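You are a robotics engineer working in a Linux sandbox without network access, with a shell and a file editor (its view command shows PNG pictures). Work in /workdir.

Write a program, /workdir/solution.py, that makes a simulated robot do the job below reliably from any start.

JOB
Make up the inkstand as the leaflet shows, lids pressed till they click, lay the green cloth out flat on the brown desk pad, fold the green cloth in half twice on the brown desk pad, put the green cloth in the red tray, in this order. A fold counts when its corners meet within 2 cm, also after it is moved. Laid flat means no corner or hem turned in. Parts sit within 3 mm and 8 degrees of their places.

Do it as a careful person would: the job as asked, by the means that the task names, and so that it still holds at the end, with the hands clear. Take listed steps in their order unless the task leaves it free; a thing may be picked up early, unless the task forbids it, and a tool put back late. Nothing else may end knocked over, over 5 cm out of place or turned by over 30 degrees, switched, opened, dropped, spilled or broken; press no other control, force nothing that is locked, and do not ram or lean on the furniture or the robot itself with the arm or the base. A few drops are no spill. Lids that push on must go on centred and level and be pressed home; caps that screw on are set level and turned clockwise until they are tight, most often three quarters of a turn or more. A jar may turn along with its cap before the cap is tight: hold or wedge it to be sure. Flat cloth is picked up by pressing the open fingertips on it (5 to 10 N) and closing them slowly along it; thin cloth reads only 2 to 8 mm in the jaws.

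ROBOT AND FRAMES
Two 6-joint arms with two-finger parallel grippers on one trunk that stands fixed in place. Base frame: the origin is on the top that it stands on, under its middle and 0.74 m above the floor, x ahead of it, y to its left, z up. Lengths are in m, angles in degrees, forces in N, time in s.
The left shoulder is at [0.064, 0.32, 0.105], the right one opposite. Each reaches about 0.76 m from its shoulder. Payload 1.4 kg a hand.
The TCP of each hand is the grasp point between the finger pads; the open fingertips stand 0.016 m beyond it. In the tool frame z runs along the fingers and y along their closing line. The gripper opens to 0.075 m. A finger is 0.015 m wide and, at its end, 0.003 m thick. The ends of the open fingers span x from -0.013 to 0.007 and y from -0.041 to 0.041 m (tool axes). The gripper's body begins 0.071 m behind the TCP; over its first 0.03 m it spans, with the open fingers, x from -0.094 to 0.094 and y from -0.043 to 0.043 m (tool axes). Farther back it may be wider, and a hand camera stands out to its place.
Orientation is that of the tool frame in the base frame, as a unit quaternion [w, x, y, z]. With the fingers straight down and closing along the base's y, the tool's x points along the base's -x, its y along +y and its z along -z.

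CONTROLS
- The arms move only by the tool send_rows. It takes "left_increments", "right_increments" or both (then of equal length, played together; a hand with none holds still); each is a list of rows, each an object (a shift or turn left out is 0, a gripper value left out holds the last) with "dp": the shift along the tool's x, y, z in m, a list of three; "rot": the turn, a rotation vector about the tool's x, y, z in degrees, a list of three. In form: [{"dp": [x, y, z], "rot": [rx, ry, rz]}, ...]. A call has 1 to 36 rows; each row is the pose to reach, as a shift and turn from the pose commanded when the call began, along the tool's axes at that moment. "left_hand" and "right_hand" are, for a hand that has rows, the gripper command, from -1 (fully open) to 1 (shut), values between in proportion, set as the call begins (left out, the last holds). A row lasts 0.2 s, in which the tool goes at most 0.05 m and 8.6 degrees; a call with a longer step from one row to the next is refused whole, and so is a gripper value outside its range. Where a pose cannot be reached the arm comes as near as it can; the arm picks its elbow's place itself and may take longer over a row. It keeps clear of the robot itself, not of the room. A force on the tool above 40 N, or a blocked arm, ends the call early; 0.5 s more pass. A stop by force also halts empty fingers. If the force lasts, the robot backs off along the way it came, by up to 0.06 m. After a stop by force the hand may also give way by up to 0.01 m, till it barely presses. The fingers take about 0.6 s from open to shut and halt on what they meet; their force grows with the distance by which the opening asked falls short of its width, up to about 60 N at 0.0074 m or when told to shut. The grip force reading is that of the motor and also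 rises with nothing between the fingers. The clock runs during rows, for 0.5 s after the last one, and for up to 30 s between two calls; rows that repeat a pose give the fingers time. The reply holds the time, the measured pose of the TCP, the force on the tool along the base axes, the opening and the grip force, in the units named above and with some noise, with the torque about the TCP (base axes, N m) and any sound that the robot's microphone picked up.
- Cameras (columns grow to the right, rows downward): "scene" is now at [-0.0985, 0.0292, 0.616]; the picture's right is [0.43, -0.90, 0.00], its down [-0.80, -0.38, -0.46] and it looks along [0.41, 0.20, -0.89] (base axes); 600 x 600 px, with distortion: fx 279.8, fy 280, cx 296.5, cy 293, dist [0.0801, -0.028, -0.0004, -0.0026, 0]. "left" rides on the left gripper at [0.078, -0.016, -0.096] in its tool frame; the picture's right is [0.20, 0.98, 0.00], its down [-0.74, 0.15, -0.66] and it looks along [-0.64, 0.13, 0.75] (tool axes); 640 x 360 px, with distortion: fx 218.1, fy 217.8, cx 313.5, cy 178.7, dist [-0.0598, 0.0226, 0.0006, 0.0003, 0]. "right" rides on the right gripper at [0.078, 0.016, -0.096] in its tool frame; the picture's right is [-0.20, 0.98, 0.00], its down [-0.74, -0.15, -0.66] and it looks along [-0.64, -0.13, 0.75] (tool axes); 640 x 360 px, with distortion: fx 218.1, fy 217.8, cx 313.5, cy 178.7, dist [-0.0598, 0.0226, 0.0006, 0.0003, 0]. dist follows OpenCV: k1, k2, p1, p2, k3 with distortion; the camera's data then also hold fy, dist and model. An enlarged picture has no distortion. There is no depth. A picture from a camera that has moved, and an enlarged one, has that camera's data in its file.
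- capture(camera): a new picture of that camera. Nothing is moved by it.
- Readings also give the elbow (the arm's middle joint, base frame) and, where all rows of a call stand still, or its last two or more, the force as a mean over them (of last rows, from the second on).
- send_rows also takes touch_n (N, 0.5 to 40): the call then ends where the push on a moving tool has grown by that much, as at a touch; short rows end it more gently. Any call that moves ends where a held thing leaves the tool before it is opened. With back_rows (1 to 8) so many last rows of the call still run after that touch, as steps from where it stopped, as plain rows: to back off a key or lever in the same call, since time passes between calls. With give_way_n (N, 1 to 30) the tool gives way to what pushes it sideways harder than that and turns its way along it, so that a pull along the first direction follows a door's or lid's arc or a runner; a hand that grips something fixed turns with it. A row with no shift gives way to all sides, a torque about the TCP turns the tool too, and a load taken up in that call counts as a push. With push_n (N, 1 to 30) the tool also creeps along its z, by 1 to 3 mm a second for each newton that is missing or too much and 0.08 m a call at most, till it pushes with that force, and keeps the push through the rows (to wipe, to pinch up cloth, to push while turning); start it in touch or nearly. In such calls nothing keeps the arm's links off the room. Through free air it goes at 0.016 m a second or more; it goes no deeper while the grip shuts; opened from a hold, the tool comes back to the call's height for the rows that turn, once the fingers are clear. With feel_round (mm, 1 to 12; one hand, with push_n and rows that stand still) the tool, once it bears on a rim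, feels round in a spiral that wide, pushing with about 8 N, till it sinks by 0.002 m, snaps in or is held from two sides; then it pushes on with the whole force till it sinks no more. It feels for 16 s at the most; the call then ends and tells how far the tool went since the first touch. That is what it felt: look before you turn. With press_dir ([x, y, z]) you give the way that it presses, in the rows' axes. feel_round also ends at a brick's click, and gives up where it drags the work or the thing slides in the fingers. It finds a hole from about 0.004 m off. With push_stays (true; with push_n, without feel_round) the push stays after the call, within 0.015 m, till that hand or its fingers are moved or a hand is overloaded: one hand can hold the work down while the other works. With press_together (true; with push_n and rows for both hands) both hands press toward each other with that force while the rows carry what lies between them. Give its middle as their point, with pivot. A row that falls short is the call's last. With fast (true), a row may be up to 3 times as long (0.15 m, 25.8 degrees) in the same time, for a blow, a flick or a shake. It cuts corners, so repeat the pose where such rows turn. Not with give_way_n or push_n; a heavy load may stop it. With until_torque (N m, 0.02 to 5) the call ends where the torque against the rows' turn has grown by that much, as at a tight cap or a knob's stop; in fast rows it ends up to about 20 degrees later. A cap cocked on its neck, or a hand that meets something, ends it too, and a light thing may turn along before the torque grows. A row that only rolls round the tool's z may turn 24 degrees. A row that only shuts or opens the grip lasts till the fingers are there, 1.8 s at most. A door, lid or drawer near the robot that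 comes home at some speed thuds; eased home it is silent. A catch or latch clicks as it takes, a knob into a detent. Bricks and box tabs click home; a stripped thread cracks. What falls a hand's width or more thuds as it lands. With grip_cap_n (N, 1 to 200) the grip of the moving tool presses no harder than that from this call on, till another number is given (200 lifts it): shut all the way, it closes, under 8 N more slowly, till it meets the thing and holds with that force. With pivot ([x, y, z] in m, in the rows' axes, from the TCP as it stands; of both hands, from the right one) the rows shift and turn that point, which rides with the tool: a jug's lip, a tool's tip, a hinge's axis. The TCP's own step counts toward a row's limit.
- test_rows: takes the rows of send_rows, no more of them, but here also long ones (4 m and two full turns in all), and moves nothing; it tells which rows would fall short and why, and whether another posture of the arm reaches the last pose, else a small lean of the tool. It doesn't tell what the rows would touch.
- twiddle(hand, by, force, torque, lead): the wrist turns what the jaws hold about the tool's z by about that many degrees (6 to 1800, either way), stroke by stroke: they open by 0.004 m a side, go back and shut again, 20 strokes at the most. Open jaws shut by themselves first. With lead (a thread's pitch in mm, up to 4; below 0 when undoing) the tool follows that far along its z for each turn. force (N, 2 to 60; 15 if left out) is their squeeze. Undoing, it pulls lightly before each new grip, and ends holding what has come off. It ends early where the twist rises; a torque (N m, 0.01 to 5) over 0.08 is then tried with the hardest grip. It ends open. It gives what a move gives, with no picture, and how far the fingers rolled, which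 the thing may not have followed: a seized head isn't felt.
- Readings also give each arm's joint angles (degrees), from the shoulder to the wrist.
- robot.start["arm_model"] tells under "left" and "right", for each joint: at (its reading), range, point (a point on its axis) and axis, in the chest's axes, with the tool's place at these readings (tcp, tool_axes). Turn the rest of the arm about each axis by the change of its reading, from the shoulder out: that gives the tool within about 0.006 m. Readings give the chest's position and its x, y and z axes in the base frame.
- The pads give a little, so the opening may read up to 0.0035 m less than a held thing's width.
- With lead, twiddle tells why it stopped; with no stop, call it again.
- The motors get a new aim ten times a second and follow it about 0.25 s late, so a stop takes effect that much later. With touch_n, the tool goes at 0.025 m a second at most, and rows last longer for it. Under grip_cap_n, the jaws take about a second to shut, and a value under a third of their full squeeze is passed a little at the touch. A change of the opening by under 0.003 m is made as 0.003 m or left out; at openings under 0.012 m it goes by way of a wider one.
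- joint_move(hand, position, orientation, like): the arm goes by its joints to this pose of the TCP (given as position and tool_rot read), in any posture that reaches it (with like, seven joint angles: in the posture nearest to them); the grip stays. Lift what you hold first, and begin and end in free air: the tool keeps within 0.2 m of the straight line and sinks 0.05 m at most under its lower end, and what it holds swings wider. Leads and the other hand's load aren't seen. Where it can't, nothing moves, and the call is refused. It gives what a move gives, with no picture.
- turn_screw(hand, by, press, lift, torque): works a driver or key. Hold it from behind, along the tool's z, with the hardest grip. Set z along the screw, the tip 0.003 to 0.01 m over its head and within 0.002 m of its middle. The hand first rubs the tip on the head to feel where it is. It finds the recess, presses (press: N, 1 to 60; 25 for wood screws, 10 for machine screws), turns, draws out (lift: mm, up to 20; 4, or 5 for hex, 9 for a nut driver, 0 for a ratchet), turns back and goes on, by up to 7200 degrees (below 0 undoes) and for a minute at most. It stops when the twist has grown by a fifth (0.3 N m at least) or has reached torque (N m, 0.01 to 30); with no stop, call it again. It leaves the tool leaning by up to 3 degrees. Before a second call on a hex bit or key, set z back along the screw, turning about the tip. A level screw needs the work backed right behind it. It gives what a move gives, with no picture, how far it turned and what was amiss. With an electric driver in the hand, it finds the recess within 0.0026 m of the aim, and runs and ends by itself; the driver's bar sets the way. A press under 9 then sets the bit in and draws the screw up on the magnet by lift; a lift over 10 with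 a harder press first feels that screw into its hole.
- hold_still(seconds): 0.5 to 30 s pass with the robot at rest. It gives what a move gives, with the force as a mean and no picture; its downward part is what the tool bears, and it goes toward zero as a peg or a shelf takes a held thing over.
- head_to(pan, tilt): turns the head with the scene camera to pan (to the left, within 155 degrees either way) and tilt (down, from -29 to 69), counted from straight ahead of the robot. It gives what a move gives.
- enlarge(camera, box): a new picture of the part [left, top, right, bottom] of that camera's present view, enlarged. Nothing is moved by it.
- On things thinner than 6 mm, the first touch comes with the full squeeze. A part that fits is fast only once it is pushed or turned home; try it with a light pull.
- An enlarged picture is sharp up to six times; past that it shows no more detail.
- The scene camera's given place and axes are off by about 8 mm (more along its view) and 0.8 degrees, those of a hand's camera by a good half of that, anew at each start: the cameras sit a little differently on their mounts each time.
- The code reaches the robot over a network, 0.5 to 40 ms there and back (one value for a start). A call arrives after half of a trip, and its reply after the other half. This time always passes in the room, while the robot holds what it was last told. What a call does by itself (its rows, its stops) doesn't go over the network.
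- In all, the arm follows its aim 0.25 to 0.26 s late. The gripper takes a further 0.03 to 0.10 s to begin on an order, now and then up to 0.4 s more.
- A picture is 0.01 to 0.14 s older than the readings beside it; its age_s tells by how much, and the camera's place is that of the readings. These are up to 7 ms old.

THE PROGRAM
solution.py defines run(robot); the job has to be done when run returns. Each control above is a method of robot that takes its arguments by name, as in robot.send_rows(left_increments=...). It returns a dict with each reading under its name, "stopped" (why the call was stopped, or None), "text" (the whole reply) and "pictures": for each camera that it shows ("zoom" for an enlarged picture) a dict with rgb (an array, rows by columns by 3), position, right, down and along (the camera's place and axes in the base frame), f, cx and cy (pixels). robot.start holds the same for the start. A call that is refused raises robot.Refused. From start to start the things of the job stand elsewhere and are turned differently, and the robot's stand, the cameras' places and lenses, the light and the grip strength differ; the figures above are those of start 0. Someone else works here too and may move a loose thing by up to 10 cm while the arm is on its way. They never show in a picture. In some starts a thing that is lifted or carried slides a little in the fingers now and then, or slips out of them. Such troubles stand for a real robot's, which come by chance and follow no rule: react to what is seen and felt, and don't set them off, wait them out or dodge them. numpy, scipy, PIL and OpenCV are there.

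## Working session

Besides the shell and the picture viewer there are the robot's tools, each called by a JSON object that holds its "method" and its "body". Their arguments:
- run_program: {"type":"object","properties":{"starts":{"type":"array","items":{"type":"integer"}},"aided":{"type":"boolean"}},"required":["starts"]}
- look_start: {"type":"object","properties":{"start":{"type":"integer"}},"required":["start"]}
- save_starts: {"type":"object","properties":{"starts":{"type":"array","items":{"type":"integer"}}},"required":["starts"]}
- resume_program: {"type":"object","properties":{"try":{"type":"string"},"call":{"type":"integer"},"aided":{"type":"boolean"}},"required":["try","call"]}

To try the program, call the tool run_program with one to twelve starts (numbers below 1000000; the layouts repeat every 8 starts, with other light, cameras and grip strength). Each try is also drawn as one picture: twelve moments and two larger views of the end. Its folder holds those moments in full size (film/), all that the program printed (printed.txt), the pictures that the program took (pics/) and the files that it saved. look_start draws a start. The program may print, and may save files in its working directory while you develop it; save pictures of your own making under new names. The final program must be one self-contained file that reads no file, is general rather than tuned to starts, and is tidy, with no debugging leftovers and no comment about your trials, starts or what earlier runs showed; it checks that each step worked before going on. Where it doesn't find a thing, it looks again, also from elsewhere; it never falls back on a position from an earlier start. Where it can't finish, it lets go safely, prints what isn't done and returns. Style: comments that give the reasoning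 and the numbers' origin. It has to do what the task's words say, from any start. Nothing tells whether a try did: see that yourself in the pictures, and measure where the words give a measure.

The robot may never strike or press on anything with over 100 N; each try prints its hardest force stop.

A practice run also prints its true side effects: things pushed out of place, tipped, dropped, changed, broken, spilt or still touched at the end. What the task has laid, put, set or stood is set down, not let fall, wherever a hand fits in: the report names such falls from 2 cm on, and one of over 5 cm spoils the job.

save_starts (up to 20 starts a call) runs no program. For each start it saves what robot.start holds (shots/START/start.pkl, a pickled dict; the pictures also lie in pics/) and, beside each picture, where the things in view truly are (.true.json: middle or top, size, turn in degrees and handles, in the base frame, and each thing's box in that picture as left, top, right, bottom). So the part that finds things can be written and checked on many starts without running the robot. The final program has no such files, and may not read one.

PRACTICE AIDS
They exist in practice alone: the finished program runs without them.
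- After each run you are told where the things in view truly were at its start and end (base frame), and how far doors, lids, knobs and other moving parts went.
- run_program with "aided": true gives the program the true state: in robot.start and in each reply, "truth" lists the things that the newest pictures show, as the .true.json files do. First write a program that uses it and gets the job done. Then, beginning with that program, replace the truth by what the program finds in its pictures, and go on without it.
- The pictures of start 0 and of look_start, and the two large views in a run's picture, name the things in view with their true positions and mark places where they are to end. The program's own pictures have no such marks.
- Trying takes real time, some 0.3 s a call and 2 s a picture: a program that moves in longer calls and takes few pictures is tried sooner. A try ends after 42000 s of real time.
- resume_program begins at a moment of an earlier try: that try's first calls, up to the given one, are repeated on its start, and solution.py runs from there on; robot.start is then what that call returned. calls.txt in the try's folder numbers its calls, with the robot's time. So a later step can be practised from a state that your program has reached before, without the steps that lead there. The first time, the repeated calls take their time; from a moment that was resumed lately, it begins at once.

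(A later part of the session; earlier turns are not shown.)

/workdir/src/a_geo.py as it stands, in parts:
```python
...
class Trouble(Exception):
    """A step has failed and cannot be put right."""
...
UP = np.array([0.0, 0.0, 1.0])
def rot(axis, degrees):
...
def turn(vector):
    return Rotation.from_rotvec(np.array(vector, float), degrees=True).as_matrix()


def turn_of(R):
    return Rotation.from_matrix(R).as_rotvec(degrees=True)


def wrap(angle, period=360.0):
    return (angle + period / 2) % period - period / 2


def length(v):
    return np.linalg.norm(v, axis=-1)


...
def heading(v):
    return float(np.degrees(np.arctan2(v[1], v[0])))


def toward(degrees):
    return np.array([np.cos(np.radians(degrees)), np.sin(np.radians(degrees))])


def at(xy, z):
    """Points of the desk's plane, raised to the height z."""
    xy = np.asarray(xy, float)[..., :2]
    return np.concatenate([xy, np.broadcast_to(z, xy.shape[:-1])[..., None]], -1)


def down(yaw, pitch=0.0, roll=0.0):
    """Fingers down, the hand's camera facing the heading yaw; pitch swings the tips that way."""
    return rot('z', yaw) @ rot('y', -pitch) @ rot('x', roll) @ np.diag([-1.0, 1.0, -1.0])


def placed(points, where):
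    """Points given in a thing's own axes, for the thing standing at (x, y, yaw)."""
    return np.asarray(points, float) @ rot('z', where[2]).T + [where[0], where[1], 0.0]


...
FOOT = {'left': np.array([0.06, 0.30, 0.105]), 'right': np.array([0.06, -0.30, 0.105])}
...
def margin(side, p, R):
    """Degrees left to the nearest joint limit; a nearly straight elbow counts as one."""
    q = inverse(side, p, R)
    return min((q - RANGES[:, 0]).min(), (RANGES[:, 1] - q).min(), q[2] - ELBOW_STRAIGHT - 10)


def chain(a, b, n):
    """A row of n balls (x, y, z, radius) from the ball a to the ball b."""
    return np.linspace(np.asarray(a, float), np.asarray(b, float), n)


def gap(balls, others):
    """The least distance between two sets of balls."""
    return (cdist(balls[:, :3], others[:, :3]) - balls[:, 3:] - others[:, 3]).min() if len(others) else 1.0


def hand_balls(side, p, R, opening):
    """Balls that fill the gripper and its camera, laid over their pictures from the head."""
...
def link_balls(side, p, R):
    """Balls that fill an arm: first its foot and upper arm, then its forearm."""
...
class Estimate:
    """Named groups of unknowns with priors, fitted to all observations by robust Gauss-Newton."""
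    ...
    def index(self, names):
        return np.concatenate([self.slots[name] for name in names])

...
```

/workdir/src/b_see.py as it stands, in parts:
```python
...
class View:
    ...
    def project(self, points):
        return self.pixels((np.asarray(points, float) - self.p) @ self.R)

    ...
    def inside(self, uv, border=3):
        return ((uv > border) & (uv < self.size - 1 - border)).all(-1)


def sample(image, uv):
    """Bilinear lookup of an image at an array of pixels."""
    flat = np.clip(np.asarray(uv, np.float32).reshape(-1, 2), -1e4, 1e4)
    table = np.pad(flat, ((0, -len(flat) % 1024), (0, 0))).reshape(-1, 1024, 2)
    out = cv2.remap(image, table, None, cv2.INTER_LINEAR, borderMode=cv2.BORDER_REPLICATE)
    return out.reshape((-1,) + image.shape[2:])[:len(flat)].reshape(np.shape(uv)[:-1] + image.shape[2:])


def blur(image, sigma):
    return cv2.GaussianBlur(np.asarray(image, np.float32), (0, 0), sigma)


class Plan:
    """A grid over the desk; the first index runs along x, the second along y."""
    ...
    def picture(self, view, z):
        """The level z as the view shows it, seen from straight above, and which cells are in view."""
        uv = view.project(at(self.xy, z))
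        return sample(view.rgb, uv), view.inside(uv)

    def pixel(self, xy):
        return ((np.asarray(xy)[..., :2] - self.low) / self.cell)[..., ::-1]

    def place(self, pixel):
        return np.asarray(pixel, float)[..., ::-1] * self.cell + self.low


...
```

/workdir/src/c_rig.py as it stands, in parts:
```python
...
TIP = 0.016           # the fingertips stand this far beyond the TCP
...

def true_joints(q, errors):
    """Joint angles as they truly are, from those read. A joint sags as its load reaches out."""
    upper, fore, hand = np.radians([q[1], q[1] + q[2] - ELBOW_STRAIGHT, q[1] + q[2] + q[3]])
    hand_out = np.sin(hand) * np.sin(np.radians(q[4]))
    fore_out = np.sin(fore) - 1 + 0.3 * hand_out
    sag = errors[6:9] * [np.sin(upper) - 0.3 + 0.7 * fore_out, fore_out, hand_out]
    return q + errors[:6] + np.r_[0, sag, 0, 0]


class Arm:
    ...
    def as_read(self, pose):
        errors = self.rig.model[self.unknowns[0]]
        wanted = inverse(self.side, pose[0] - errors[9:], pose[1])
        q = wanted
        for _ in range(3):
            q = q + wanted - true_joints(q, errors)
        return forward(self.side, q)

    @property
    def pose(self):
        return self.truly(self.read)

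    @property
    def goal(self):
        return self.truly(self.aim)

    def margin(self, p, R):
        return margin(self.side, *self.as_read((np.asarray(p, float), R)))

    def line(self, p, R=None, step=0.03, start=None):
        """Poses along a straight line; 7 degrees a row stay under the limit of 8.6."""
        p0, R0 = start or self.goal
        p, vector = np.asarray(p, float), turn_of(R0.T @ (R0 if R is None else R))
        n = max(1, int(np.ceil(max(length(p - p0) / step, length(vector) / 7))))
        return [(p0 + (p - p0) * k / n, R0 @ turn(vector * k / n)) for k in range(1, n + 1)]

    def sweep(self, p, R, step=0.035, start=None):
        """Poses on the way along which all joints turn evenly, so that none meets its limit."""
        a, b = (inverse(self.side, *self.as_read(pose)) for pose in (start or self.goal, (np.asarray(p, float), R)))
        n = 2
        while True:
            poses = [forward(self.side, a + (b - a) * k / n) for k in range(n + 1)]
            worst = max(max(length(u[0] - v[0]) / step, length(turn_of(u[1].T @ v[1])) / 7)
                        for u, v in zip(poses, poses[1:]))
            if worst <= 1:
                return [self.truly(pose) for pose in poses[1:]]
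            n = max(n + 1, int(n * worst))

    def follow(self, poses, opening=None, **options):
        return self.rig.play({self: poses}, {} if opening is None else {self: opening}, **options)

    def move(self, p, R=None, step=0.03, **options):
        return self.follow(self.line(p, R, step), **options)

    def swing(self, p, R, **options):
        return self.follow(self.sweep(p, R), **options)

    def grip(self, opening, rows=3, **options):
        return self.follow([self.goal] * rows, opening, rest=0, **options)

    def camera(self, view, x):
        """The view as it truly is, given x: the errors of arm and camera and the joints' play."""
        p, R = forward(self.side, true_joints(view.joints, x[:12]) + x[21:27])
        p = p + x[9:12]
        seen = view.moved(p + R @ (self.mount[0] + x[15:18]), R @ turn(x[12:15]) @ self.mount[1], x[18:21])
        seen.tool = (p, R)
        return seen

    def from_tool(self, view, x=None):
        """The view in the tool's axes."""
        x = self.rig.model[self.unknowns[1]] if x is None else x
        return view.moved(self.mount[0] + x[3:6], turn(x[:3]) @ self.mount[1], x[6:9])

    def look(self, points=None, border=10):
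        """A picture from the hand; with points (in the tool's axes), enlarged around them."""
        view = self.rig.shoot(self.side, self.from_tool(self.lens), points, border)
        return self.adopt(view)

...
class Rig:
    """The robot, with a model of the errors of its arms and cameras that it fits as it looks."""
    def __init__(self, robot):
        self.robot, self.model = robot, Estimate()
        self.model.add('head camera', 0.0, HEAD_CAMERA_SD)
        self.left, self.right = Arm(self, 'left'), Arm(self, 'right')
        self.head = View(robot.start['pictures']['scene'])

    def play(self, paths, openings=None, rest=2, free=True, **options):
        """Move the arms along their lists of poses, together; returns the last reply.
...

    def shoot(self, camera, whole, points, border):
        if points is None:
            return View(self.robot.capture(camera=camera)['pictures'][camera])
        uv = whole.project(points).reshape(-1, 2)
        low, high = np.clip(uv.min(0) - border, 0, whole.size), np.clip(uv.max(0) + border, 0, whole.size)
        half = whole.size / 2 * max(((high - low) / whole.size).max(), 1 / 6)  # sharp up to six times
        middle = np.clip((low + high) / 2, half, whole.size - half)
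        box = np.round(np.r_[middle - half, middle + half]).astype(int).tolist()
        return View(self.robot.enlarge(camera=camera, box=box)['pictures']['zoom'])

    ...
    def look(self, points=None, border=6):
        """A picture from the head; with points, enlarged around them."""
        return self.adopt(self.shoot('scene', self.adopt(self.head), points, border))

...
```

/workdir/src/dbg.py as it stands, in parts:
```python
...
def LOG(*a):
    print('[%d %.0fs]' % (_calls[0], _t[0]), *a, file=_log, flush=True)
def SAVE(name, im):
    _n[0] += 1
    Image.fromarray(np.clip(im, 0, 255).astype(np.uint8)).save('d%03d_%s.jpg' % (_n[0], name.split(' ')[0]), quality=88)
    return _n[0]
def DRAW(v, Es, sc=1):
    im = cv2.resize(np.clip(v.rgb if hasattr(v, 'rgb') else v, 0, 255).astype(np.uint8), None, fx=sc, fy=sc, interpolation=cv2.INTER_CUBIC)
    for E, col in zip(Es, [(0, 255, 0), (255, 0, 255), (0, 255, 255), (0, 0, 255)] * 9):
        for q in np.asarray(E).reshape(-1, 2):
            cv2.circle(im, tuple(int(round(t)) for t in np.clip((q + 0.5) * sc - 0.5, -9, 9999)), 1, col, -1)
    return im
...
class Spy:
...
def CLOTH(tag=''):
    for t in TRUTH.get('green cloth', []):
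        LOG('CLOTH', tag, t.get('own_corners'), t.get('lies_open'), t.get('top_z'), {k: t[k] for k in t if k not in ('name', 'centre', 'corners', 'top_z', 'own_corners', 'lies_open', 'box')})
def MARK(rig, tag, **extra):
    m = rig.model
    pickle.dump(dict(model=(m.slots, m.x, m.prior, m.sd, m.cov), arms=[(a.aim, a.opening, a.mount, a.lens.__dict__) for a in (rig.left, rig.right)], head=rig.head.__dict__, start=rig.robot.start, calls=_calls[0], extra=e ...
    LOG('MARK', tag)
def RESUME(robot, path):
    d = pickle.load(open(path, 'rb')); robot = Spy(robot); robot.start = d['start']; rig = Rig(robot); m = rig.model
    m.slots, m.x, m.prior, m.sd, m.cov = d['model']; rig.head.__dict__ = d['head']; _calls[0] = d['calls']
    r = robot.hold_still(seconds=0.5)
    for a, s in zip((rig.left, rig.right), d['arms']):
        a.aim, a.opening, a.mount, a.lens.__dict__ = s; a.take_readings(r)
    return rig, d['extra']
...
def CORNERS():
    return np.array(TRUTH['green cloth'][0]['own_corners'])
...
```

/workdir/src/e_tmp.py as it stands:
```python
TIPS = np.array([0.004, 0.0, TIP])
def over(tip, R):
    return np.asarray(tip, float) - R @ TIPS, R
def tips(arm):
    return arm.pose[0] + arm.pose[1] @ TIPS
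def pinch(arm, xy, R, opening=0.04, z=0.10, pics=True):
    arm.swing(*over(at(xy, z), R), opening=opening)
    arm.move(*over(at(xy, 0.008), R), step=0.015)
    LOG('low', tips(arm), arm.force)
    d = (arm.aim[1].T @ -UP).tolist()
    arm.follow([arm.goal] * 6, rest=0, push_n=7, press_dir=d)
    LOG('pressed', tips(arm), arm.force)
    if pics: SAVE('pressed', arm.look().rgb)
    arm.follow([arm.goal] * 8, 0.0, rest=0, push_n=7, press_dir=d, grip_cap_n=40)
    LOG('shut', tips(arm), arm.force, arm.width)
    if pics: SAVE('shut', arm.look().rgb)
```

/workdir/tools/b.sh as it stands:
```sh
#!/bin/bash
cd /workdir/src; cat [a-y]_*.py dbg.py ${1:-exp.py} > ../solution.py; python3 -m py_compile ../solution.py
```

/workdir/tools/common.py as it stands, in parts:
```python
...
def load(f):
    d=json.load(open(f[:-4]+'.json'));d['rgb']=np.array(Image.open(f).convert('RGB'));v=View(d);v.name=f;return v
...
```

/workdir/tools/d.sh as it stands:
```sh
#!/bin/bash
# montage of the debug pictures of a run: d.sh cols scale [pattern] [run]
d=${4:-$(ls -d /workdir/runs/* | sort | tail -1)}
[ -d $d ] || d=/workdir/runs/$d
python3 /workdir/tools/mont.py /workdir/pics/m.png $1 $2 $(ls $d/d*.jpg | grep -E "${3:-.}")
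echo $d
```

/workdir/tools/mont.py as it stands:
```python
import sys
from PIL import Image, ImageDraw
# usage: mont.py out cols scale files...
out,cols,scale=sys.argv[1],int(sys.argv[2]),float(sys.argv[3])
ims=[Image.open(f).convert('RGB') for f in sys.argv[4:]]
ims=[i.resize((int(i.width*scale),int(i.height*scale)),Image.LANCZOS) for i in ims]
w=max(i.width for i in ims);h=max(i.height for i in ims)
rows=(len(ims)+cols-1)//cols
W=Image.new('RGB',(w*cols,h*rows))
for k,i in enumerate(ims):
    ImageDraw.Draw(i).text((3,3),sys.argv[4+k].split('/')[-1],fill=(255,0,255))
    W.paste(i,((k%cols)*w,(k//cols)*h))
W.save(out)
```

View /workdir/pics/m.png

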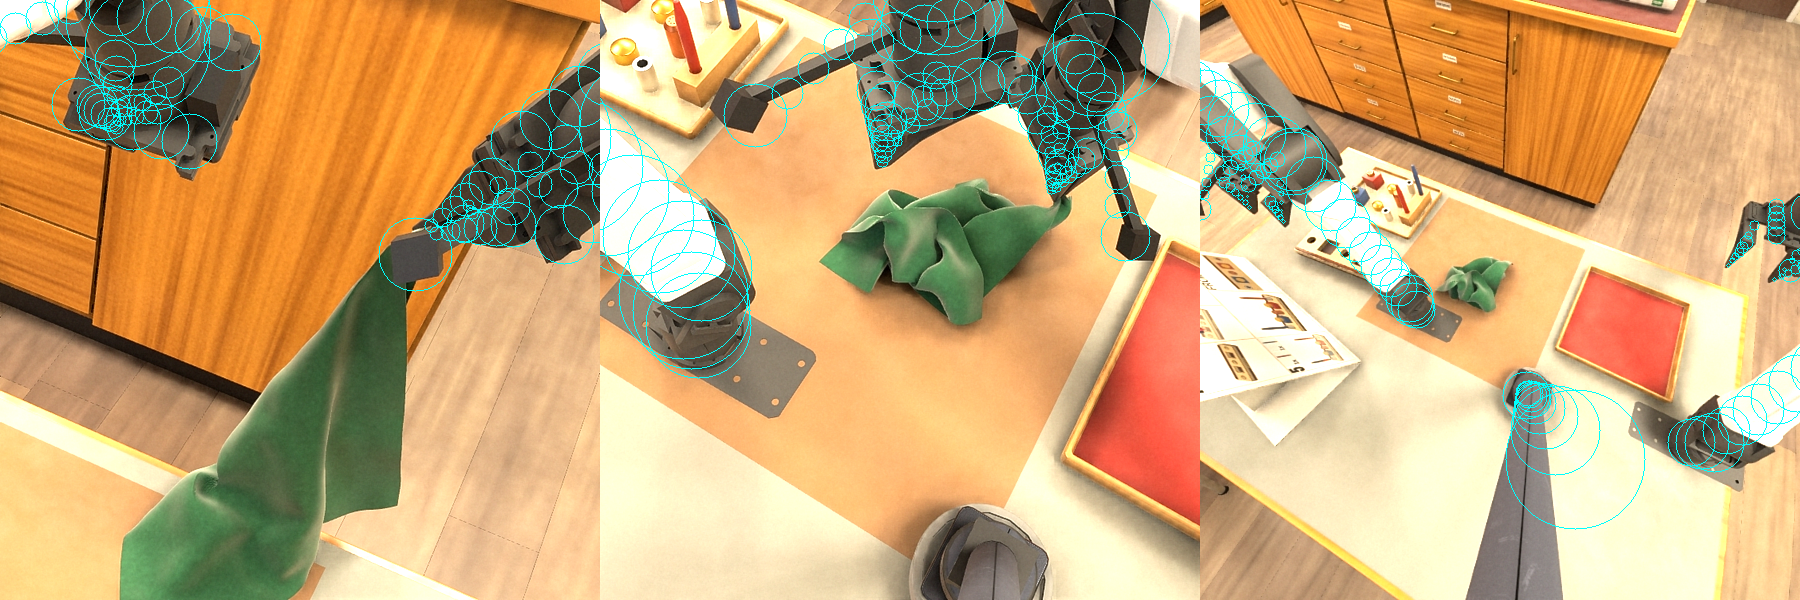

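```bash
cd /workdir && cat > src/exp.py <<'EOF'
def run(robot):
    rig = Rig(Spy(robot)); L, R = rig.left, rig.right
    L.swing([0.2, 0.55, 0.2], down(20, 25))
    L.swing([0.36, 0.33, 0.15], down(0, 10))
    R.swing([0.33, -0.08, 0.15], down(30, 10))
    rng = np.random.default_rng(0); out = []
    def rnd(arm):
        while True:
            p = rng.uniform([0.1, 0.0, 0.02], [0.45, 0.35, 0.2]); az = heading(p - FOOT[arm.side])
            Rr = down(az + rng.uniform(-100, 100), rng.uniform(-25, 35), rng.uniform(-20, 20))
            if margin(arm.side, p, Rr) > 6 and min(margin(arm.side, *q) for q in arm.line(p, Rr)) > 1: return p, Rr
    while len(out) < 400:
        a, b = rnd(L), rnd(R)
        ha, hb = hand_balls('left', *a, 0.075), hand_balls('right', *b, 0.075)
        la, lb = link_balls('left', *a), link_balls('right', *b)
        g = (gap(np.concatenate([ha, *la]), np.concatenate([hb, *lb])), gap(ha, la[0]))
        if not -0.005 < min(g) < 0.06: continue
        rows = {arm.side + '_increments': [{'dp': (arm.aim[1].T @ (p - arm.aim[0])).tolist(), 'rot': turn_of(arm.aim[1].T @ Q).tolist()}] for arm, (p, Q) in ((L, a), (R, b))}
        out.append((a, b, g, robot.test_rows(**rows)['text']))
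    pickle.dump(out, open('out.pkl', 'wb'))
EOF
tools/b.sh
```

```text
(no output)
```

{"method": "run_program", "body": {"starts": [0], "aided": true}}

```text
start 0: the program ran to its end; ended at 11 s after 403 calls; force stops 0; side effects: none; picture: runs/014_start0/film.png
truly, at the start (base frame, m): inkstand base middle [0.11, 0.538, 0.015], turned 94.0 degrees; inkwell middle [0.278, 0.631, 0.027], turned 97.0 degrees; pen socket middle [0.375, 0.525, 0.022], turned 92.0 degrees; desk pen middle [0.355, 0.474, 0.066], turned 92.0 degrees; inkwell middle [0.35, 0.634, 0.027], turned 88.0 degrees; pen socket middle [0.259, 0.522, 0.022], turned 92.0 degrees; desk pen middle [0.283, 0.471, 0.066], turned 92.0 degrees; sand shaker middle [0.317, 0.524, 0.028], turned 92.0 degrees; inkwell lid middle [0.351, 0.574, 0.015], turned 92.0 degrees; inkwell lid middle [0.279, 0.571, 0.015], turned 92.0 degrees; green cloth middle [0.185, 0.217, 0.025], its own corners [[0.276, 0.157, 0.006], [0.256, 0.236, 0.001], [0.128, 0.3, 0.001], [0.152, 0.144, 0.001]], 18% lying open; brown desk pad top [0.2, 0.215, 0.0], turned 90.0 degrees; red tray inside top [0.235, -0.137, 0.005], turned 90.0 degrees; inkstand leaflet middle [-0.139, 0.569, 0.133], turned 78.0 degrees; red tray middle [0.235, -0.137, 0.011], turned 90.0 degrees; inkstand parts tray middle [0.316, 0.558, 0.019], turned 92.0 degrees
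truly, at the end (base frame, m): inkstand base middle [0.11, 0.538, 0.015], turned 94.0 degrees; inkwell middle [0.278, 0.631, 0.027], turned 97.0 degrees; pen socket middle [0.375, 0.525, 0.022], turned 92.0 degrees; desk pen middle [0.355, 0.474, 0.066], turned 92.0 degrees; inkwell middle [0.35, 0.634, 0.027], turned 88.0 degrees; pen socket middle [0.259, 0.522, 0.022], turned 92.0 degrees; desk pen middle [0.283, 0.471, 0.066], turned 92.0 degrees; sand shaker middle [0.317, 0.524, 0.028], turned 92.0 degrees; inkwell lid middle [0.351, 0.574, 0.015], turned 92.0 degrees; green cloth middle [0.185, 0.217, 0.025], its own corners [[0.276, 0.157, 0.006], [0.256, 0.236, 0.001], [0.128, 0.3, 0.001], [0.152, 0.144, 0.001]], 18% lying open; brown desk pad top [0.2, 0.215, 0.0], turned 90.0 degrees; red tray inside top [0.235, -0.137, 0.005], turned 90.0 degrees; red tray middle [0.235, -0.137, 0.011], turned 90.0 degrees; inkstand parts tray middle [0.316, 0.558, 0.019], turned 92.0 degrees
```

```bash
cd /workdir && cat > /tmp/t.py <<'EOF'
exec(open('/workdir/tools/lib.py').read())
import re, collections
out = pickle.load(open(sorted(glob.glob('/workdir/runs/*/out.pkl'))[-1],'rb'))
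print(collections.Counter(re.sub(r'[-\d.]+','#',o[3])[:230] for o in out).most_common(8))
for name,k,key in (('arms',0,'other arm'),('own',1,"robot's body")):
    for lo in np.arange(-0.005,0.06,0.005):
        s=[o for o in out if lo<=o[2][k]<lo+0.005 and o[2][1-k]>0.04]
        print(name, '%.3f'%lo, len(s), sum(key in o[3] for o in s))
EOF
python3 /tmp/t.py
```

```text
[('every row is in reach', 274), ('left hand would fall short: row # (row #: the arm would meet the other arm; short by # m and # degrees; another posture of the arm reaches the last pose)\nright hand would fall short: row # (row #: the arm would meet the other arm;', 60), ('left hand would fall short: row # (row #: the arm would meet the other arm; short by # m and # degrees; another posture of the arm reaches the last pose)', 17), ("left hand would fall short: row # (row #: the arm would meet the robot's body; short by # m and # degrees; no clear posture reaches the last pose from here; it does with the tool turned by [#, #, #] degrees about the base axes)", 13), ('left hand would fall short: row # (row #: the arm would meet the other arm; short by # m and # degrees; no clear posture reaches the last pose from here; it does with the tool turned by [#, #, #] degrees about the base axes)\nright', 11), ('right hand would fall short: row # (row #: the arm would meet the other arm; short by # m and # degrees; another posture of the arm reaches the last pose)', 9), ('left hand would fall short: row # (row #: the arm would meet the other arm; short by # m and # degrees; no clear posture reaches the last pose from here; it does with the tool turned by [#, #, #] degrees about the base axes)', 5), ("left hand would fall short: row # (row #: the arm would meet the robot's body; short by # m and # degrees; another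 posture of the arm reaches the last pose)", 3)]
arms -0.005 25 16
arms 0.000 27 16
arms 0.005 22 12
arms 0.010 21 11
arms 0.015 25 8
arms 0.020 22 8
arms 0.025 26 7
arms 0.030 12 2
arms 0.035 25 4
arms 0.040 28 4
arms 0.045 22 2
arms 0.050 11 1
arms 0.055 18 1
own -0.005 6 4
own 0.000 10 6
own 0.005 6 1
own 0.010 11 1
own 0.015 5 2
own 0.020 7 0
own 0.025 8 1
own 0.030 6 0
own 0.035 9 0
own 0.040 10 0
own 0.045 5 0
own 0.050 11 0
own 0.055 9 0
```

```bash
cd /workdir && cat > /tmp/t.py <<'EOF'
exec(open('/workdir/tools/lib.py').read())
out = pickle.load(open('/workdir/runs/014_start0/out.pkl','rb'))
A=(np.array([0.36, 0.33, 0.15]), down(0, 10)); B=(np.array([0.33, -0.08, 0.15]), down(30, 10))
def mix(a,b,t): return a[0]+(b[0]-a[0])*t, a[1]@turn(turn_of(a[1].T@b[1])*t)
res=[]
for a1,b1,_,txt in out:
    G=[]
    for t in np.linspace(0.2,1,9):
        a,b=mix(A,a1,t),mix(B,b1,t)
        ha, hb = hand_balls('left', *a, 0.075), hand_balls('right', *b, 0.075)
        la, lb = link_balls('left', *a), link_balls('right', *b)
        G.append((gap(np.concatenate([ha, *la]), np.concatenate([hb, *lb])), gap(ha, la[0])))
    res.append((np.min(G,0),txt))
for name,k,key in (('arms',0,'other arm'),('own',1,"robot's body")):
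    print(name,[('%.3f'%lo, len(s), sum(key in o[1] for o in s)) for lo in np.arange(-0.015,0.05,0.005) for s in [[o for o in res if lo<=o[0][k]<lo+0.005 and o[0][1-k]>0.03]]])
EOF
python3 /tmp/t.py
```

```text
arms [('-0.015', 7, 4), ('-0.010', 7, 2), ('-0.005', 23, 17), ('0.000', 31, 17), ('0.005', 23, 12), ('0.010', 20, 8), ('0.015', 21, 6), ('0.020', 17, 4), ('0.025', 22, 7), ('0.030', 12, 1), ('0.035', 21, 1), ('0.040', 25, 3), ('0.045', 22, 3)]
own [('-0.015', 0, 0), ('-0.010', 2, 2), ('-0.005', 6, 4), ('0.000', 9, 5), ('0.005', 8, 2), ('0.010', 11, 0), ('0.015', 4, 1), ('0.020', 9, 1), ('0.025', 7, 0), ('0.030', 8, 0), ('0.035', 13, 0), ('0.040', 7, 0), ('0.045', 6, 0)]
```

```bash
cd /workdir && python3 - <<'EOF'
s=open('/workdir/src/c_rig.py').read()
s=s.replace('''

def true_joints(''','''TIPS = np.array([0.004, 0.0, TIP])  # the point between the very ends of the fingers
POLE = np.r_[chain([0, 0, 0.02, 0.05], [0, 0, 0.02, 0.05], 1), chain([0, 0, 0.06, 0.03], [-0.16, 0, 0.58, 0.03], 16)]


def over(tips, R):
    """The pose that puts the fingertips at this point."""
    return np.asarray(tips, float) - R @ TIPS, R


def between(a, b, share):
    return a[0] + (b[0] - a[0]) * share, a[1] @ turn(turn_of(a[1].T @ b[1]) * share)


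def rows_for(a, b, step):
    """Rows needed between two poses; 7 degrees a row stay under the limit of 8.6."""
    return max(1, int(np.ceil(max(length(b[0] - a[0]) / step, length(turn_of(a[1].T @ b[1])) / 7))))


def true_joints(''',1)
s=s.replace('''    def margin(self, p, R):
        return margin(self.side, *self.as_read((np.asarray(p, float), R)))

    def line(self, p, R=None, step=0.03, start=None):
        """Poses along a straight line; 7 degrees a row stay under the limit of 8.6."""
        p0, R0 = start or self.goal
        p, vector = np.asarray(p, float), turn_of(R0.T @ (R0 if R is None else R))
        n = max(1, int(np.ceil(max(length(p - p0) / step, length(vector) / 7))))
        return [(p0 + (p - p0) * k / n, R0 @ turn(vector * k / n)) for k in range(1, n + 1)]
''','''    @property
    def tips(self):
        p, R = self.pose
        return p + R @ TIPS

    @property
    def other(self):
        return self.rig.right if self is self.rig.left else self.rig.left

    def outward(self, point):
        return heading(np.asarray(point)[:2] - FOOT[self.side][:2])

    def margin(self, p, R):
        return margin(self.side, *self.as_read((np.asarray(p, float), R)))

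    def balls(self, pose=None):
        pose = pose or self.goal
        return np.concatenate([hand_balls(self.side, *pose, self.opening), *link_balls(self.side, *pose)])

    def ease(self, pose, others=(), opening=None):
        """1 or more where a pose is comfortable, 0 where a joint is at its end or the arm touches.

        The robot keeps clear of itself by its readings, so that part is judged by them too.
        """
        opening, read = self.opening if opening is None else opening, self.as_read(pose)
        joints = margin(self.side, *read) / 8
        if joints < 0:
            return joints
        hand = hand_balls(self.side, *pose, opening)
        own = gap(hand_balls(self.side, *read, opening), np.r_[link_balls(self.side, *read)[0], POLE])
        bulky = hand[hand[:, 3] > 0.015]
        room = min([gap(hand, balls) for balls in self.rig.obstacles.values()] + [(bulky[:, 2] - bulky[:, 3]).min()])
        return min(joints, own / 0.02, room / 0.01, gap(self.balls(pose), others) / 0.05)

    def lean(self, tips, yaw):
        """The pose for the fingertips at this point that leans in or out no more than it must."""
        out = self.outward(tips)
        upright = down(np.clip(wrap(yaw - out), -95, 95))
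        tried = []
        for tilt in sorted(range(-45, 101, 3), key=abs):
            pose = over(tips, rot('z', out) @ rot('y', -tilt) @ upright)
            tried.append((self.ease(pose), pose))
            if tried[-1][0] >= 1:
                break
        return max(tried, key=lambda option: option[0])[1]

    def line(self, p, R=None, step=0.03, start=None):
        start = start or self.goal
        end = (np.asarray(p, float), start[1] if R is None else R)
        n = rows_for(start, end, step)
        return [between(start, end, k / n) for k in range(1, n + 1)]
''')
s=s.replace('''        self.robot, self.model = robot, Estimate()
''','''        self.robot, self.model, self.obstacles = robot, Estimate(), {}
''')
s=s.replace('''    def shoot(self,''','''    def travel(self, stations, step=0.025, **options):
        """Take the arms through their lists of poses, reaching each station at the same moment."""
        paths = {arm: [arm.goal] for arm in stations}
        for poses in zip(*stations.values()):
            n = max(rows_for(path[-1], pose, step) for path, pose in zip(paths.values(), poses))
            for path, pose in zip(paths.values(), poses):
                path += [between(path[-1], pose, k / n) for k in range(1, n + 1)]
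        return self.play({arm: path[1:] for arm, path in paths.items()}, **options)

    def shoot(self,''')
open('/workdir/src/c_rig.py','w').write(s)
EOF
rm src/e_tmp.py
cat > src/m_cloth.py <<'EOF'


# ------------------------------------------------------------------ cloth

CLOTH_SIDE = 0.30
CLOTH_PLAN = Plan((-0.08, -0.36), (0.50, 0.52), 0.001)
STRIDE = 0.002  # between the points of an outline of the cloth
ASIDE = {'left': ([0.30, 0.47, 0.20], 35.0), 'right': ([0.36, -0.22, 0.16], 15.0)}


def greenness(rgb):
    level = np.log(blur(rgb, 1.0) + 8)
    return level[..., 1] - level[..., 0]


def green_in(rig, view):
    """Where a picture from the head shows cloth. Against the pad, the grey desk is 0.24 greener
    (in logarithms), the cloth's sheen 0.40 and the cloth itself 0.70, whatever the light."""
    pad = placed(at(Plan((-0.19, -0.19), (0.19, 0.19), 0.01).xy, 0.0), rig.model['pad'])
    green, uv = greenness(view.rgb), view.project(pad)
    return green - np.percentile(sample(green, uv)[view.inside(uv)], 10) - 0.37


def largest(mask):
    labels, count = ndimage.label(mask)
    return labels == 1 + np.argmax(np.bincount(labels.ravel())[1:]) if count else mask


class Patch:
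    """The cloth as the head sees it, taken to lie at the height z."""

    def __init__(self, rig, z=0.002):
        points = None
        for _ in range(2):
            self.view = rig.look(points, 14)
            uv = self.view.project(at(CLOTH_PLAN.xy, z))
            mask = (sample(green_in(rig, self.view), uv) > 0) & self.view.inside(uv)
            self.mask = ndimage.binary_fill_holes(largest(ndimage.binary_closing(mask, iterations=3)))
            self.area = self.mask.sum() * CLOTH_PLAN.cell ** 2
            if self.area < 0.03 * CLOTH_SIDE ** 2:
                raise Trouble('the cloth is not to be seen')
            points = at(CLOTH_PLAN.xy[self.mask][::37], z)
        self.middle = CLOTH_PLAN.xy[self.mask].mean(0)
        contour = cv2.findContours(self.mask.astype(np.uint8), cv2.RETR_EXTERNAL, cv2.CHAIN_APPROX_NONE)[0][0]
        rim = ndimage.gaussian_filter1d(CLOTH_PLAN.place(contour[:, 0]), 1.0, axis=0, mode='wrap')
        way = np.r_[0, np.cumsum(length(np.diff(rim, axis=0)))]
        self.rim = np.stack([np.interp(np.arange(0, way[-1], STRIDE), way, part) for part in rim.T], -1)

    def legs(self, reach):
        n = round(reach / STRIDE)
        return np.roll(self.rim, -n, 0) - self.rim, np.roll(self.rim, n, 0) - self.rim

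    def angles(self, reach):
        """The inner angle of the outline at each of its points, between legs of this length."""
        ahead, back = (np.degrees(np.arctan2(leg[:, 1], leg[:, 0])) for leg in self.legs(reach))
        return (back - ahead) % 360

    def inward(self, i, reach=0.03):
        return toward(heading(self.legs(reach)[0][i]) + self.angles(reach)[i] / 2)

    def vertices(self, widest=150):
        angle = (self.angles(0.012) + self.angles(0.03)) / 2
        return np.flatnonzero((angle == ndimage.minimum_filter1d(angle, 17, mode='wrap')) & (angle < widest))


def pinch_pose(arm, spot, across, opening, others=()):
    """How to stand on a spot with both fingertips, closing as nearly along across as is comfortable."""
    best, out = (-np.inf, None), arm.outward(spot)
    for yaw in out + np.arange(-105, 106, 7.5):
        askew = abs(wrap(yaw + 90 - heading(across), 180))
        for pitch in range(-20, 51, 5):
            cost = (askew / 70) ** 2 + (pitch / 70) ** 2 + ((yaw - out) / 400) ** 2
            if 1 - cost > best[0]:
                poses = [over(at(spot, z), down(yaw, pitch)) for z in (-0.004, 0.05)]
                ease = min(1.0, *(arm.ease(pose, others, opening) for pose in poses))
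                if 1 - 4 * (1 - ease) - cost > best[0]:
                    best = (1 - 4 * (1 - ease) - cost, (yaw, pitch))
    return best


def pinch(arm, spot, across, opening=0.04):
    score, (yaw, pitch) = pinch_pose(arm, spot, across, opening, arm.other.balls())
    LOG('pinch', arm.side, spot, 'across %.0f score %.2f yaw %.0f pitch %.0f' % (heading(across), score, yaw, pitch))
    R = down(yaw, pitch)
    arm.opening = opening
    path = arm.sweep(*arm.lean(at(spot, 0.11), yaw))
    path += arm.line(*over(at(spot, 0.05), R), start=path[-1])
    path += arm.line(*over(at(spot, 0.007), R), 0.015, path[-1])
    arm.follow(path, opening)
    press = dict(rest=0, push_n=7, press_dir=(arm.aim[1].T @ -UP).tolist())
    arm.follow([arm.goal] * 5, **press)
    a = arm.tips
    SAVE('pressed', arm.look().rgb[60:300, 160:480])
    arm.follow([arm.goal] * 7, 0.0, grip_cap_n=40, **press)
    SAVE('shut', arm.look().rgb[60:300, 160:480])
    LOG('  pressed', a, 'shut', arm.tips, arm.force, 'width', arm.width)
    arm.yaw = yaw
    return arm.width > 0.0005


def carry(rig, routes, step=0.025, **options):
    """Lead the fingertips along routes of (x, y, z, yaw), leaning as little as can be."""
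    routes = {arm: np.array([[*arm.tips, arm.yaw], *route], float) for arm, route in routes.items()}
    counts = np.max([np.ceil(length(np.diff(route[:, :3], axis=0)) / 0.05 + 1e-6) for route in routes.values()], 0)
    stations = {}
    for arm, route in routes.items():
        fine = np.concatenate([np.linspace(a, b, int(n) + 1)[1:] for a, b, n in zip(route, route[1:], counts)])
        stations[arm], arm.yaw = [arm.lean(point[:3], point[3]) for point in fine], route[-1, 3]
        LOG('carry', arm.side, 'tilt', [int(np.degrees(np.arccos(-q[1][2, 2]))) for q in stations[arm]], 'ease %.2f' % min(arm.ease(q) for q in stations[arm]))
    return rig.travel(stations, step, **options)


def let_go(rig, arms, opening=0.03):
    rig.play({arm: [arm.goal] * 3 for arm in arms}, {arm: opening for arm in arms}, rest=0)
    carry(rig, {arm: [[*(arm.tips + [0, 0, 0.07]), arm.yaw]] for arm in arms}, rest=0)


def step_aside(rig, arms):
    rig.play({arm: arm.sweep(*arm.lean(*ASIDE[arm.side])) for arm in arms})
EOF
cat >> src/dbg.py <<'EOF'
def PATCH(rig, tag, marks=(), z=0.002):
    P = Patch(rig, z); SHOWP(P, tag, marks); return P
def SHOWP(P, tag, marks=()):
    im = CLOTH_PLAN.picture(P.view, 0.002)[0]
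    pts = [CLOTH_PLAN.pixel(P.rim[::3]), CLOTH_PLAN.pixel(CORNERS()) if TRUTH else []]
    im = DRAW(im * (170 / np.percentile(im[..., 0], 70)), pts)
    for q in pts[1]: cv2.circle(im, tuple(int(t) for t in q), 4, (255, 0, 255), 1)
    for m in marks: cv2.circle(im, tuple(int(t) for t in CLOTH_PLAN.pixel(np.asarray(m))), 6, (0, 255, 255), 2)
    k = SAVE(tag, im[::-1, ::-1][30:480, 70:620]); CLOTH('%d %s area %.2f' % (k, tag, P.area / CLOTH_SIDE ** 2))
    pickle.dump((P.rim, P.view.__dict__, CORNERS() if TRUTH else None), open('patch%03d.pkl' % k, 'wb')) if 0 else None
EOF
cat > src/exp.py <<'EOF'
def lay(rig, s):
    L, R = rig.left, rig.right
    d = wrap(90 - heading(L.tips - R.tips))
    yl = min(0.03 + s, 0.33)
    way = [(0.36, 0.30), (0.455, 0.30), (0.44, 0.22), (0.30, 0.10), (0.14, 0.012)]
    carry(rig, {arm: [[x, y, z, arm.yaw + d] for x, z in way[:2]] for arm, y in ((L, yl), (R, yl - s))})
    LOG(L.force, R.force, L.width, R.width)
    SAVE('hang', rig.look(np.array([[0.47, 0.35, 0], [0.47, -0.03, 0.3], [0.47, 0.35, 0.3], [0.47, -0.03, 0.]])).rgb[75:525]); CLOTH('hang')
    carry(rig, {arm: [[x, y, z, arm.yaw] for x, z in way[2:]] for arm, y in ((L, yl), (R, yl - s))})
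    PATCH(rig, 'laid')
    let_go(rig, [L, R]); step_aside(rig, [L, R])
    return PATCH(rig, 'free')
def run(robot):
    rig, _ = RESUME(robot, '/workdir/runs/010_start0/mark_cal.pkl'); L, R = rig.left, rig.right
    rig.obstacles['pens'] = np.r_[chain([0.283, 0.471, 0.03, 0.02], [0.283, 0.471, 0.12, 0.01], 6), chain([0.355, 0.474, 0.03, 0.02], [0.355, 0.474, 0.12, 0.01], 6)]
    step_aside(rig, [L, R])
    P = PATCH(rig, 'heap')
    i = np.argmax(P.rim @ toward(30))
    pinch(L, P.rim[i] + 0.035 * P.inward(i), P.inward(i), 0.05)
    carry(rig, {L: [[0.28, 0.15, 0.2, -30], [0.32, 0.04, 0.37, -45], [0.31, 0.2, 0.22, -20], [0.29, 0.36, 0.04, 15]]})
    P = PATCH(rig, 'kiteL')
    i = np.argmax(length(P.rim - L.tips[:2])); LOG('len', length(P.rim[i] - L.tips[:2]))
    pinch(R, P.rim[i] + 0.028 * P.inward(i), P.inward(i))
    let_go(rig, [L]); step_aside(rig, [L])
    carry(rig, {R: [[0.30, 0.12, 0.25, 60], [0.29, 0.30, 0.41, 68], [0.29, 0.12, 0.25, 62], [0.28, -0.07, 0.07, 50]]})
    P = PATCH(rig, 'kiteR')
    for i in P.vertices(): LOG(P.rim[i], 'dist %.3f' % length(at(P.rim[i], 0) - R.tips), [int(P.angles(r)[i]) for r in (0.012, 0.03, 0.06)])
    MARK(rig, 'kite', yaw=R.yaw)
EOF
tools/b.sh
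```

```text
(no output)
```

{"method": "resume_program", "body": {"try": "010_start0", "call": 46, "aided": true}}

```text
start 0: the program ran to its end; ended at 118 s after 25 calls; force stops 0; side effects: signing cloth is still touched; picture: runs/015_start0/film.png
truly, at the start (base frame, m): inkstand base middle [0.11, 0.538, 0.015], turned 94.0 degrees; inkwell middle [0.278, 0.631, 0.027], turned 97.0 degrees; pen socket middle [0.375, 0.525, 0.022], turned 92.0 degrees; desk pen middle [0.355, 0.474, 0.066], turned 92.0 degrees; inkwell middle [0.35, 0.634, 0.027], turned 88.0 degrees; pen socket middle [0.259, 0.522, 0.022], turned 92.0 degrees; desk pen middle [0.283, 0.471, 0.066], turned 92.0 degrees; sand shaker middle [0.317, 0.524, 0.028], turned 92.0 degrees; inkwell lid middle [0.351, 0.574, 0.015], turned 92.0 degrees; inkwell lid middle [0.279, 0.571, 0.015], turned 92.0 degrees; green cloth middle [0.185, 0.217, 0.025], its own corners [[0.276, 0.157, 0.006], [0.256, 0.236, 0.001], [0.128, 0.3, 0.001], [0.152, 0.144, 0.001]], 18% lying open; brown desk pad top [0.2, 0.215, 0.0], turned 90.0 degrees; red tray inside top [0.235, -0.137, 0.005], turned 90.0 degrees; inkstand leaflet middle [-0.139, 0.569, 0.133], turned 78.0 degrees; red tray middle [0.235, -0.137, 0.011], turned 90.0 degrees; inkstand parts tray middle [0.316, 0.558, 0.019], turned 92.0 degrees
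truly, at the end (base frame, m): inkstand base middle [0.11, 0.538, 0.015], turned 94.0 degrees; inkwell middle [0.278, 0.631, 0.027], turned 97.0 degrees; pen socket middle [0.375, 0.525, 0.022], turned 92.0 degrees; desk pen middle [0.355, 0.474, 0.066], turned 92.0 degrees; inkwell middle [0.35, 0.634, 0.027], turned 88.0 degrees; pen socket middle [0.259, 0.522, 0.022], turned 92.0 degrees; desk pen middle [0.283, 0.471, 0.066], turned 92.0 degrees; sand shaker middle [0.317, 0.524, 0.028], turned 92.0 degrees; inkwell lid middle [0.351, 0.574, 0.015], turned 92.0 degrees; inkwell lid middle [0.279, 0.571, 0.015], turned 92.0 degrees; green cloth middle [0.259, 0.06, 0.029], its own corners [[0.335, 0.164, 0.01], [0.198, 0.205, 0.001], [0.322, 0.017, 0.003], [0.318, -0.057, 0.03]], 31% lying open; brown desk pad top [0.2, 0.215, 0.0], turned 90.0 degrees; red tray inside top [0.235, -0.137, 0.005], turned 90.0 degrees; red tray middle [0.235, -0.137, 0.011], turned 90.0 degrees; inkstand parts tray middle [0.316, 0.558, 0.019], turned 92.0 degrees
```

```bash
cd /workdir && d=$(tools/d.sh 4 0.8); cut -c1-300 $d/log.txt; tail -1 $d/calls.txt; tail -5 $d/printed.txt
```

```text
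[50 72s] CLOTH 1 heap area 0.18 [[0.276, 0.157, 0.006], [0.256, 0.236, 0.001], [0.128, 0.3, 0.001], [0.152, 0.144, 0.001]] 0.18 0.092 {}
[50 72s] pinch left [0.2381 0.215 ] across -151 score 0.99 yaw -63 pitch 0
[55 82s]   pressed [0.2374 0.2157 0.0025] shut [0.2336 0.2192 0.0031] [0.4 0.1 9.4] width 0.0029
[55 82s] carry left tilt [0, 0, 3, 11, 21, 26, 32, 39, 48, 54, 48, 42, 36, 29, 24, 18, 8, 0, 0, 0] ease 1.01
[59 92s] CLOTH 4 kiteL area 0.29 [[0.369, 0.389, 0.073], [0.309, 0.38, 0.026], [0.285, 0.278, 0.001], [0.337, 0.179, 0.001]] 0.28 0.085 {}
[59 92s] len 0.19305015708267625
[59 92s] pinch right [0.284  0.1911] across 87 score 0.74 yaw 13 pitch 30
[64 102s]   pressed [0.2845 0.1911 0.0056] shut [0.2875 0.1925 0.0045] [-2.5 -7.   7.3] width 0.0018
[65 103s] carry left tilt [0, 0] ease 1.28
[67 107s] carry right tilt [18, 21, 24, 29, 32, 39, 48, 59, 69, 81, 90, 78, 69, 59, 48, 39, 29, 21, 14, 6, 0, 0] ease 1.03
[71 118s] CLOTH 7 kiteR area 0.35 [[0.335, 0.164, 0.01], [0.198, 0.205, 0.001], [0.322, 0.017, 0.003], [0.318, -0.057, 0.03]] 0.31 0.087 {}
[71 118s] [0.2007 0.204 ] dist 0.293 [97, 103, 90]
[71 118s] [ 0.2353 -0.0648] dist 0.077 [126, 126, 137]
[71 118s] [ 0.3061 -0.119 ] dist 0.084 [94, 95, 75]
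[71 118s] [ 0.3298 -0.0934] dist 0.084 [104, 134, 112]
[71 118s] [ 0.337  -0.0433] dist 0.090 [120, 132, 157]
[71 118s] [0.3419 0.1572] dist 0.245 [63, 39, 77]
[71 118s] [0.3157 0.1617] dist 0.244 [100, 178, 177]
[71 118s] [0.2289 0.2277] dist 0.309 [122, 96, 68]
[71 118s] MARK kite
71 117.6 s enlarge
```

View /workdir/pics/m.png

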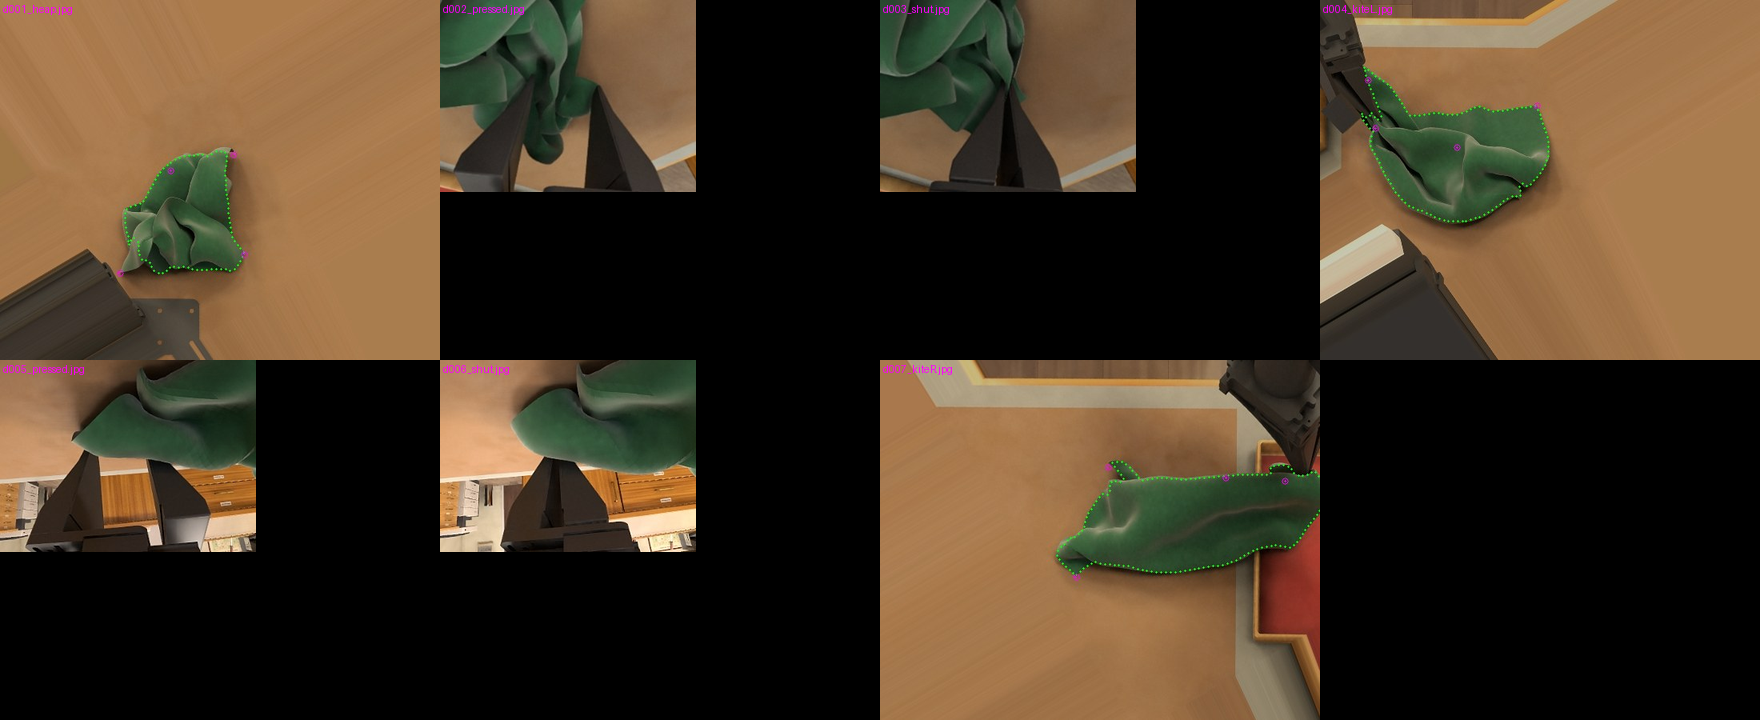

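```bash
cd /workdir && python3 - <<'EOF'
s=open('/workdir/src/m_cloth.py').read()
a=s.index('def greenness'); b=s.index('def largest')
s=s[:a]+'''def green_in(rig, view):
    """Above 0 where a picture from the head shows cloth, its pale sheen included.

    Whatever the light, the ratio of green to red is 1.28 times as high on grey as on the pad.
    """
    rgb = blur(view.rgb, 1.2) + 0.1
    uv = view.project(placed(at(Plan((-0.19, -0.19), (0.19, 0.19), 0.01).xy, 0.0), rig.model['pad']))
    ratio = sample(rgb[..., 1] / rgb[..., 0], uv)[view.inside(uv)]
    grey = 1.28 * np.median(ratio[ratio < 1.08 * np.percentile(ratio, 5)])
    return np.log((rgb[..., 1] + 10) / (rgb[..., 0] * grey + 10)) - 0.075


'''+s[b:]
open('/workdir/src/m_cloth.py','w').write(s)
s=open('/workdir/src/exp.py').read()
s=s[:s.index('def run(')]+'''def run(robot):
    rig, e = RESUME(robot, '/workdir/runs/015_start0/mark_kite.pkl'); L, R = rig.left, rig.right; R.yaw = e['yaw']
    rig.obstacles['pens'] = np.r_[chain([0.283, 0.471, 0.03, 0.02], [0.283, 0.471, 0.12, 0.01], 6), chain([0.355, 0.474, 0.03, 0.02], [0.355, 0.474, 0.12, 0.01], 6)]
    P = PATCH(rig, 'a')
    pinch(L, np.array([0.222, 0.208]), toward(10), 0.04)
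    let_go(rig, [R]); step_aside(rig, [R])
    carry(rig, {L: [[0.28, 0.15, 0.2, -30], [0.33, 0.0, 0.42, -45], [0.31, 0.2, 0.24, -20], [0.29, 0.38, 0.05, 15]]})
    P = PATCH(rig, 'kiteL')
    for i in P.vertices(): LOG(P.rim[i], 'dist %.3f' % length(at(P.rim[i], 0) - L.tips), [int(P.angles(r)[i]) for r in (0.012, 0.03, 0.06)])
    MARK(rig, 'kite', yaw=L.yaw)
    for dy in (80, -80):
        carry(rig, {L: [[0.31, 0.2, 0.24, -20 + dy], [0.33, 0.0, 0.42, -45 + dy], [0.31, 0.2, 0.24, -20 + dy], [0.29, 0.37, 0.07, 15 + dy]]})
        P = PATCH(rig, 'kiteL')
        for i in P.vertices(): LOG(P.rim[i], 'dist %.3f' % length(at(P.rim[i], 0) - L.tips), [int(P.angles(r)[i]) for r in (0.012, 0.03, 0.06)])
        MARK(rig, 'kite%d' % dy, yaw=L.yaw)
'''
open('/workdir/src/exp.py','w').write(s)
EOF
tools/b.sh
```

```text
(no output)
```

{"method": "resume_program", "body": {"try": "015_start0", "call": 71, "aided": true}}

```text
start 0: the program ran to its end; ended at 171 s after 24 calls; force stops 0; side effects: signing cloth is still touched; picture: runs/016_start0/film.png
truly, at the start (base frame, m): inkstand base middle [0.11, 0.538, 0.015], turned 94.0 degrees; inkwell middle [0.278, 0.631, 0.027], turned 97.0 degrees; pen socket middle [0.375, 0.525, 0.022], turned 92.0 degrees; desk pen middle [0.355, 0.474, 0.066], turned 92.0 degrees; inkwell middle [0.35, 0.634, 0.027], turned 88.0 degrees; pen socket middle [0.259, 0.522, 0.022], turned 92.0 degrees; desk pen middle [0.283, 0.471, 0.066], turned 92.0 degrees; sand shaker middle [0.317, 0.524, 0.028], turned 92.0 degrees; inkwell lid middle [0.351, 0.574, 0.015], turned 92.0 degrees; inkwell lid middle [0.279, 0.571, 0.015], turned 92.0 degrees; green cloth middle [0.185, 0.217, 0.025], its own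 corners [[0.276, 0.157, 0.006], [0.256, 0.236, 0.001], [0.128, 0.3, 0.001], [0.152, 0.144, 0.001]], 18% lying open; brown desk pad top [0.2, 0.215, 0.0], turned 90.0 degrees; red tray inside top [0.235, -0.137, 0.005], turned 90.0 degrees; inkstand leaflet middle [-0.139, 0.569, 0.133], turned 78.0 degrees; red tray middle [0.235, -0.137, 0.011], turned 90.0 degrees; inkstand parts tray middle [0.316, 0.558, 0.019], turned 92.0 degrees
truly, at the end (base frame, m): inkstand base middle [0.11, 0.538, 0.015], turned 94.0 degrees; pen socket middle [0.375, 0.525, 0.022], turned 92.0 degrees; desk pen middle [0.355, 0.474, 0.066], turned 92.0 degrees; desk pen middle [0.283, 0.471, 0.066], turned 92.0 degrees; sand shaker middle [0.317, 0.524, 0.028], turned 92.0 degrees; green cloth middle [0.292, 0.232, 0.028], its own corners [[0.304, 0.228, 0.001], [0.279, 0.37, 0.057], [0.316, 0.176, 0.001], [0.221, 0.07, 0.001]], 34% lying open; brown desk pad top [0.2, 0.215, 0.0], turned 90.0 degrees; red tray inside top [0.235, -0.137, 0.005], turned 90.0 degrees; inkstand parts tray middle [0.316, 0.558, 0.019], turned 92.0 degrees; red tray middle [0.235, -0.137, 0.011], turned 90.0 degrees
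```

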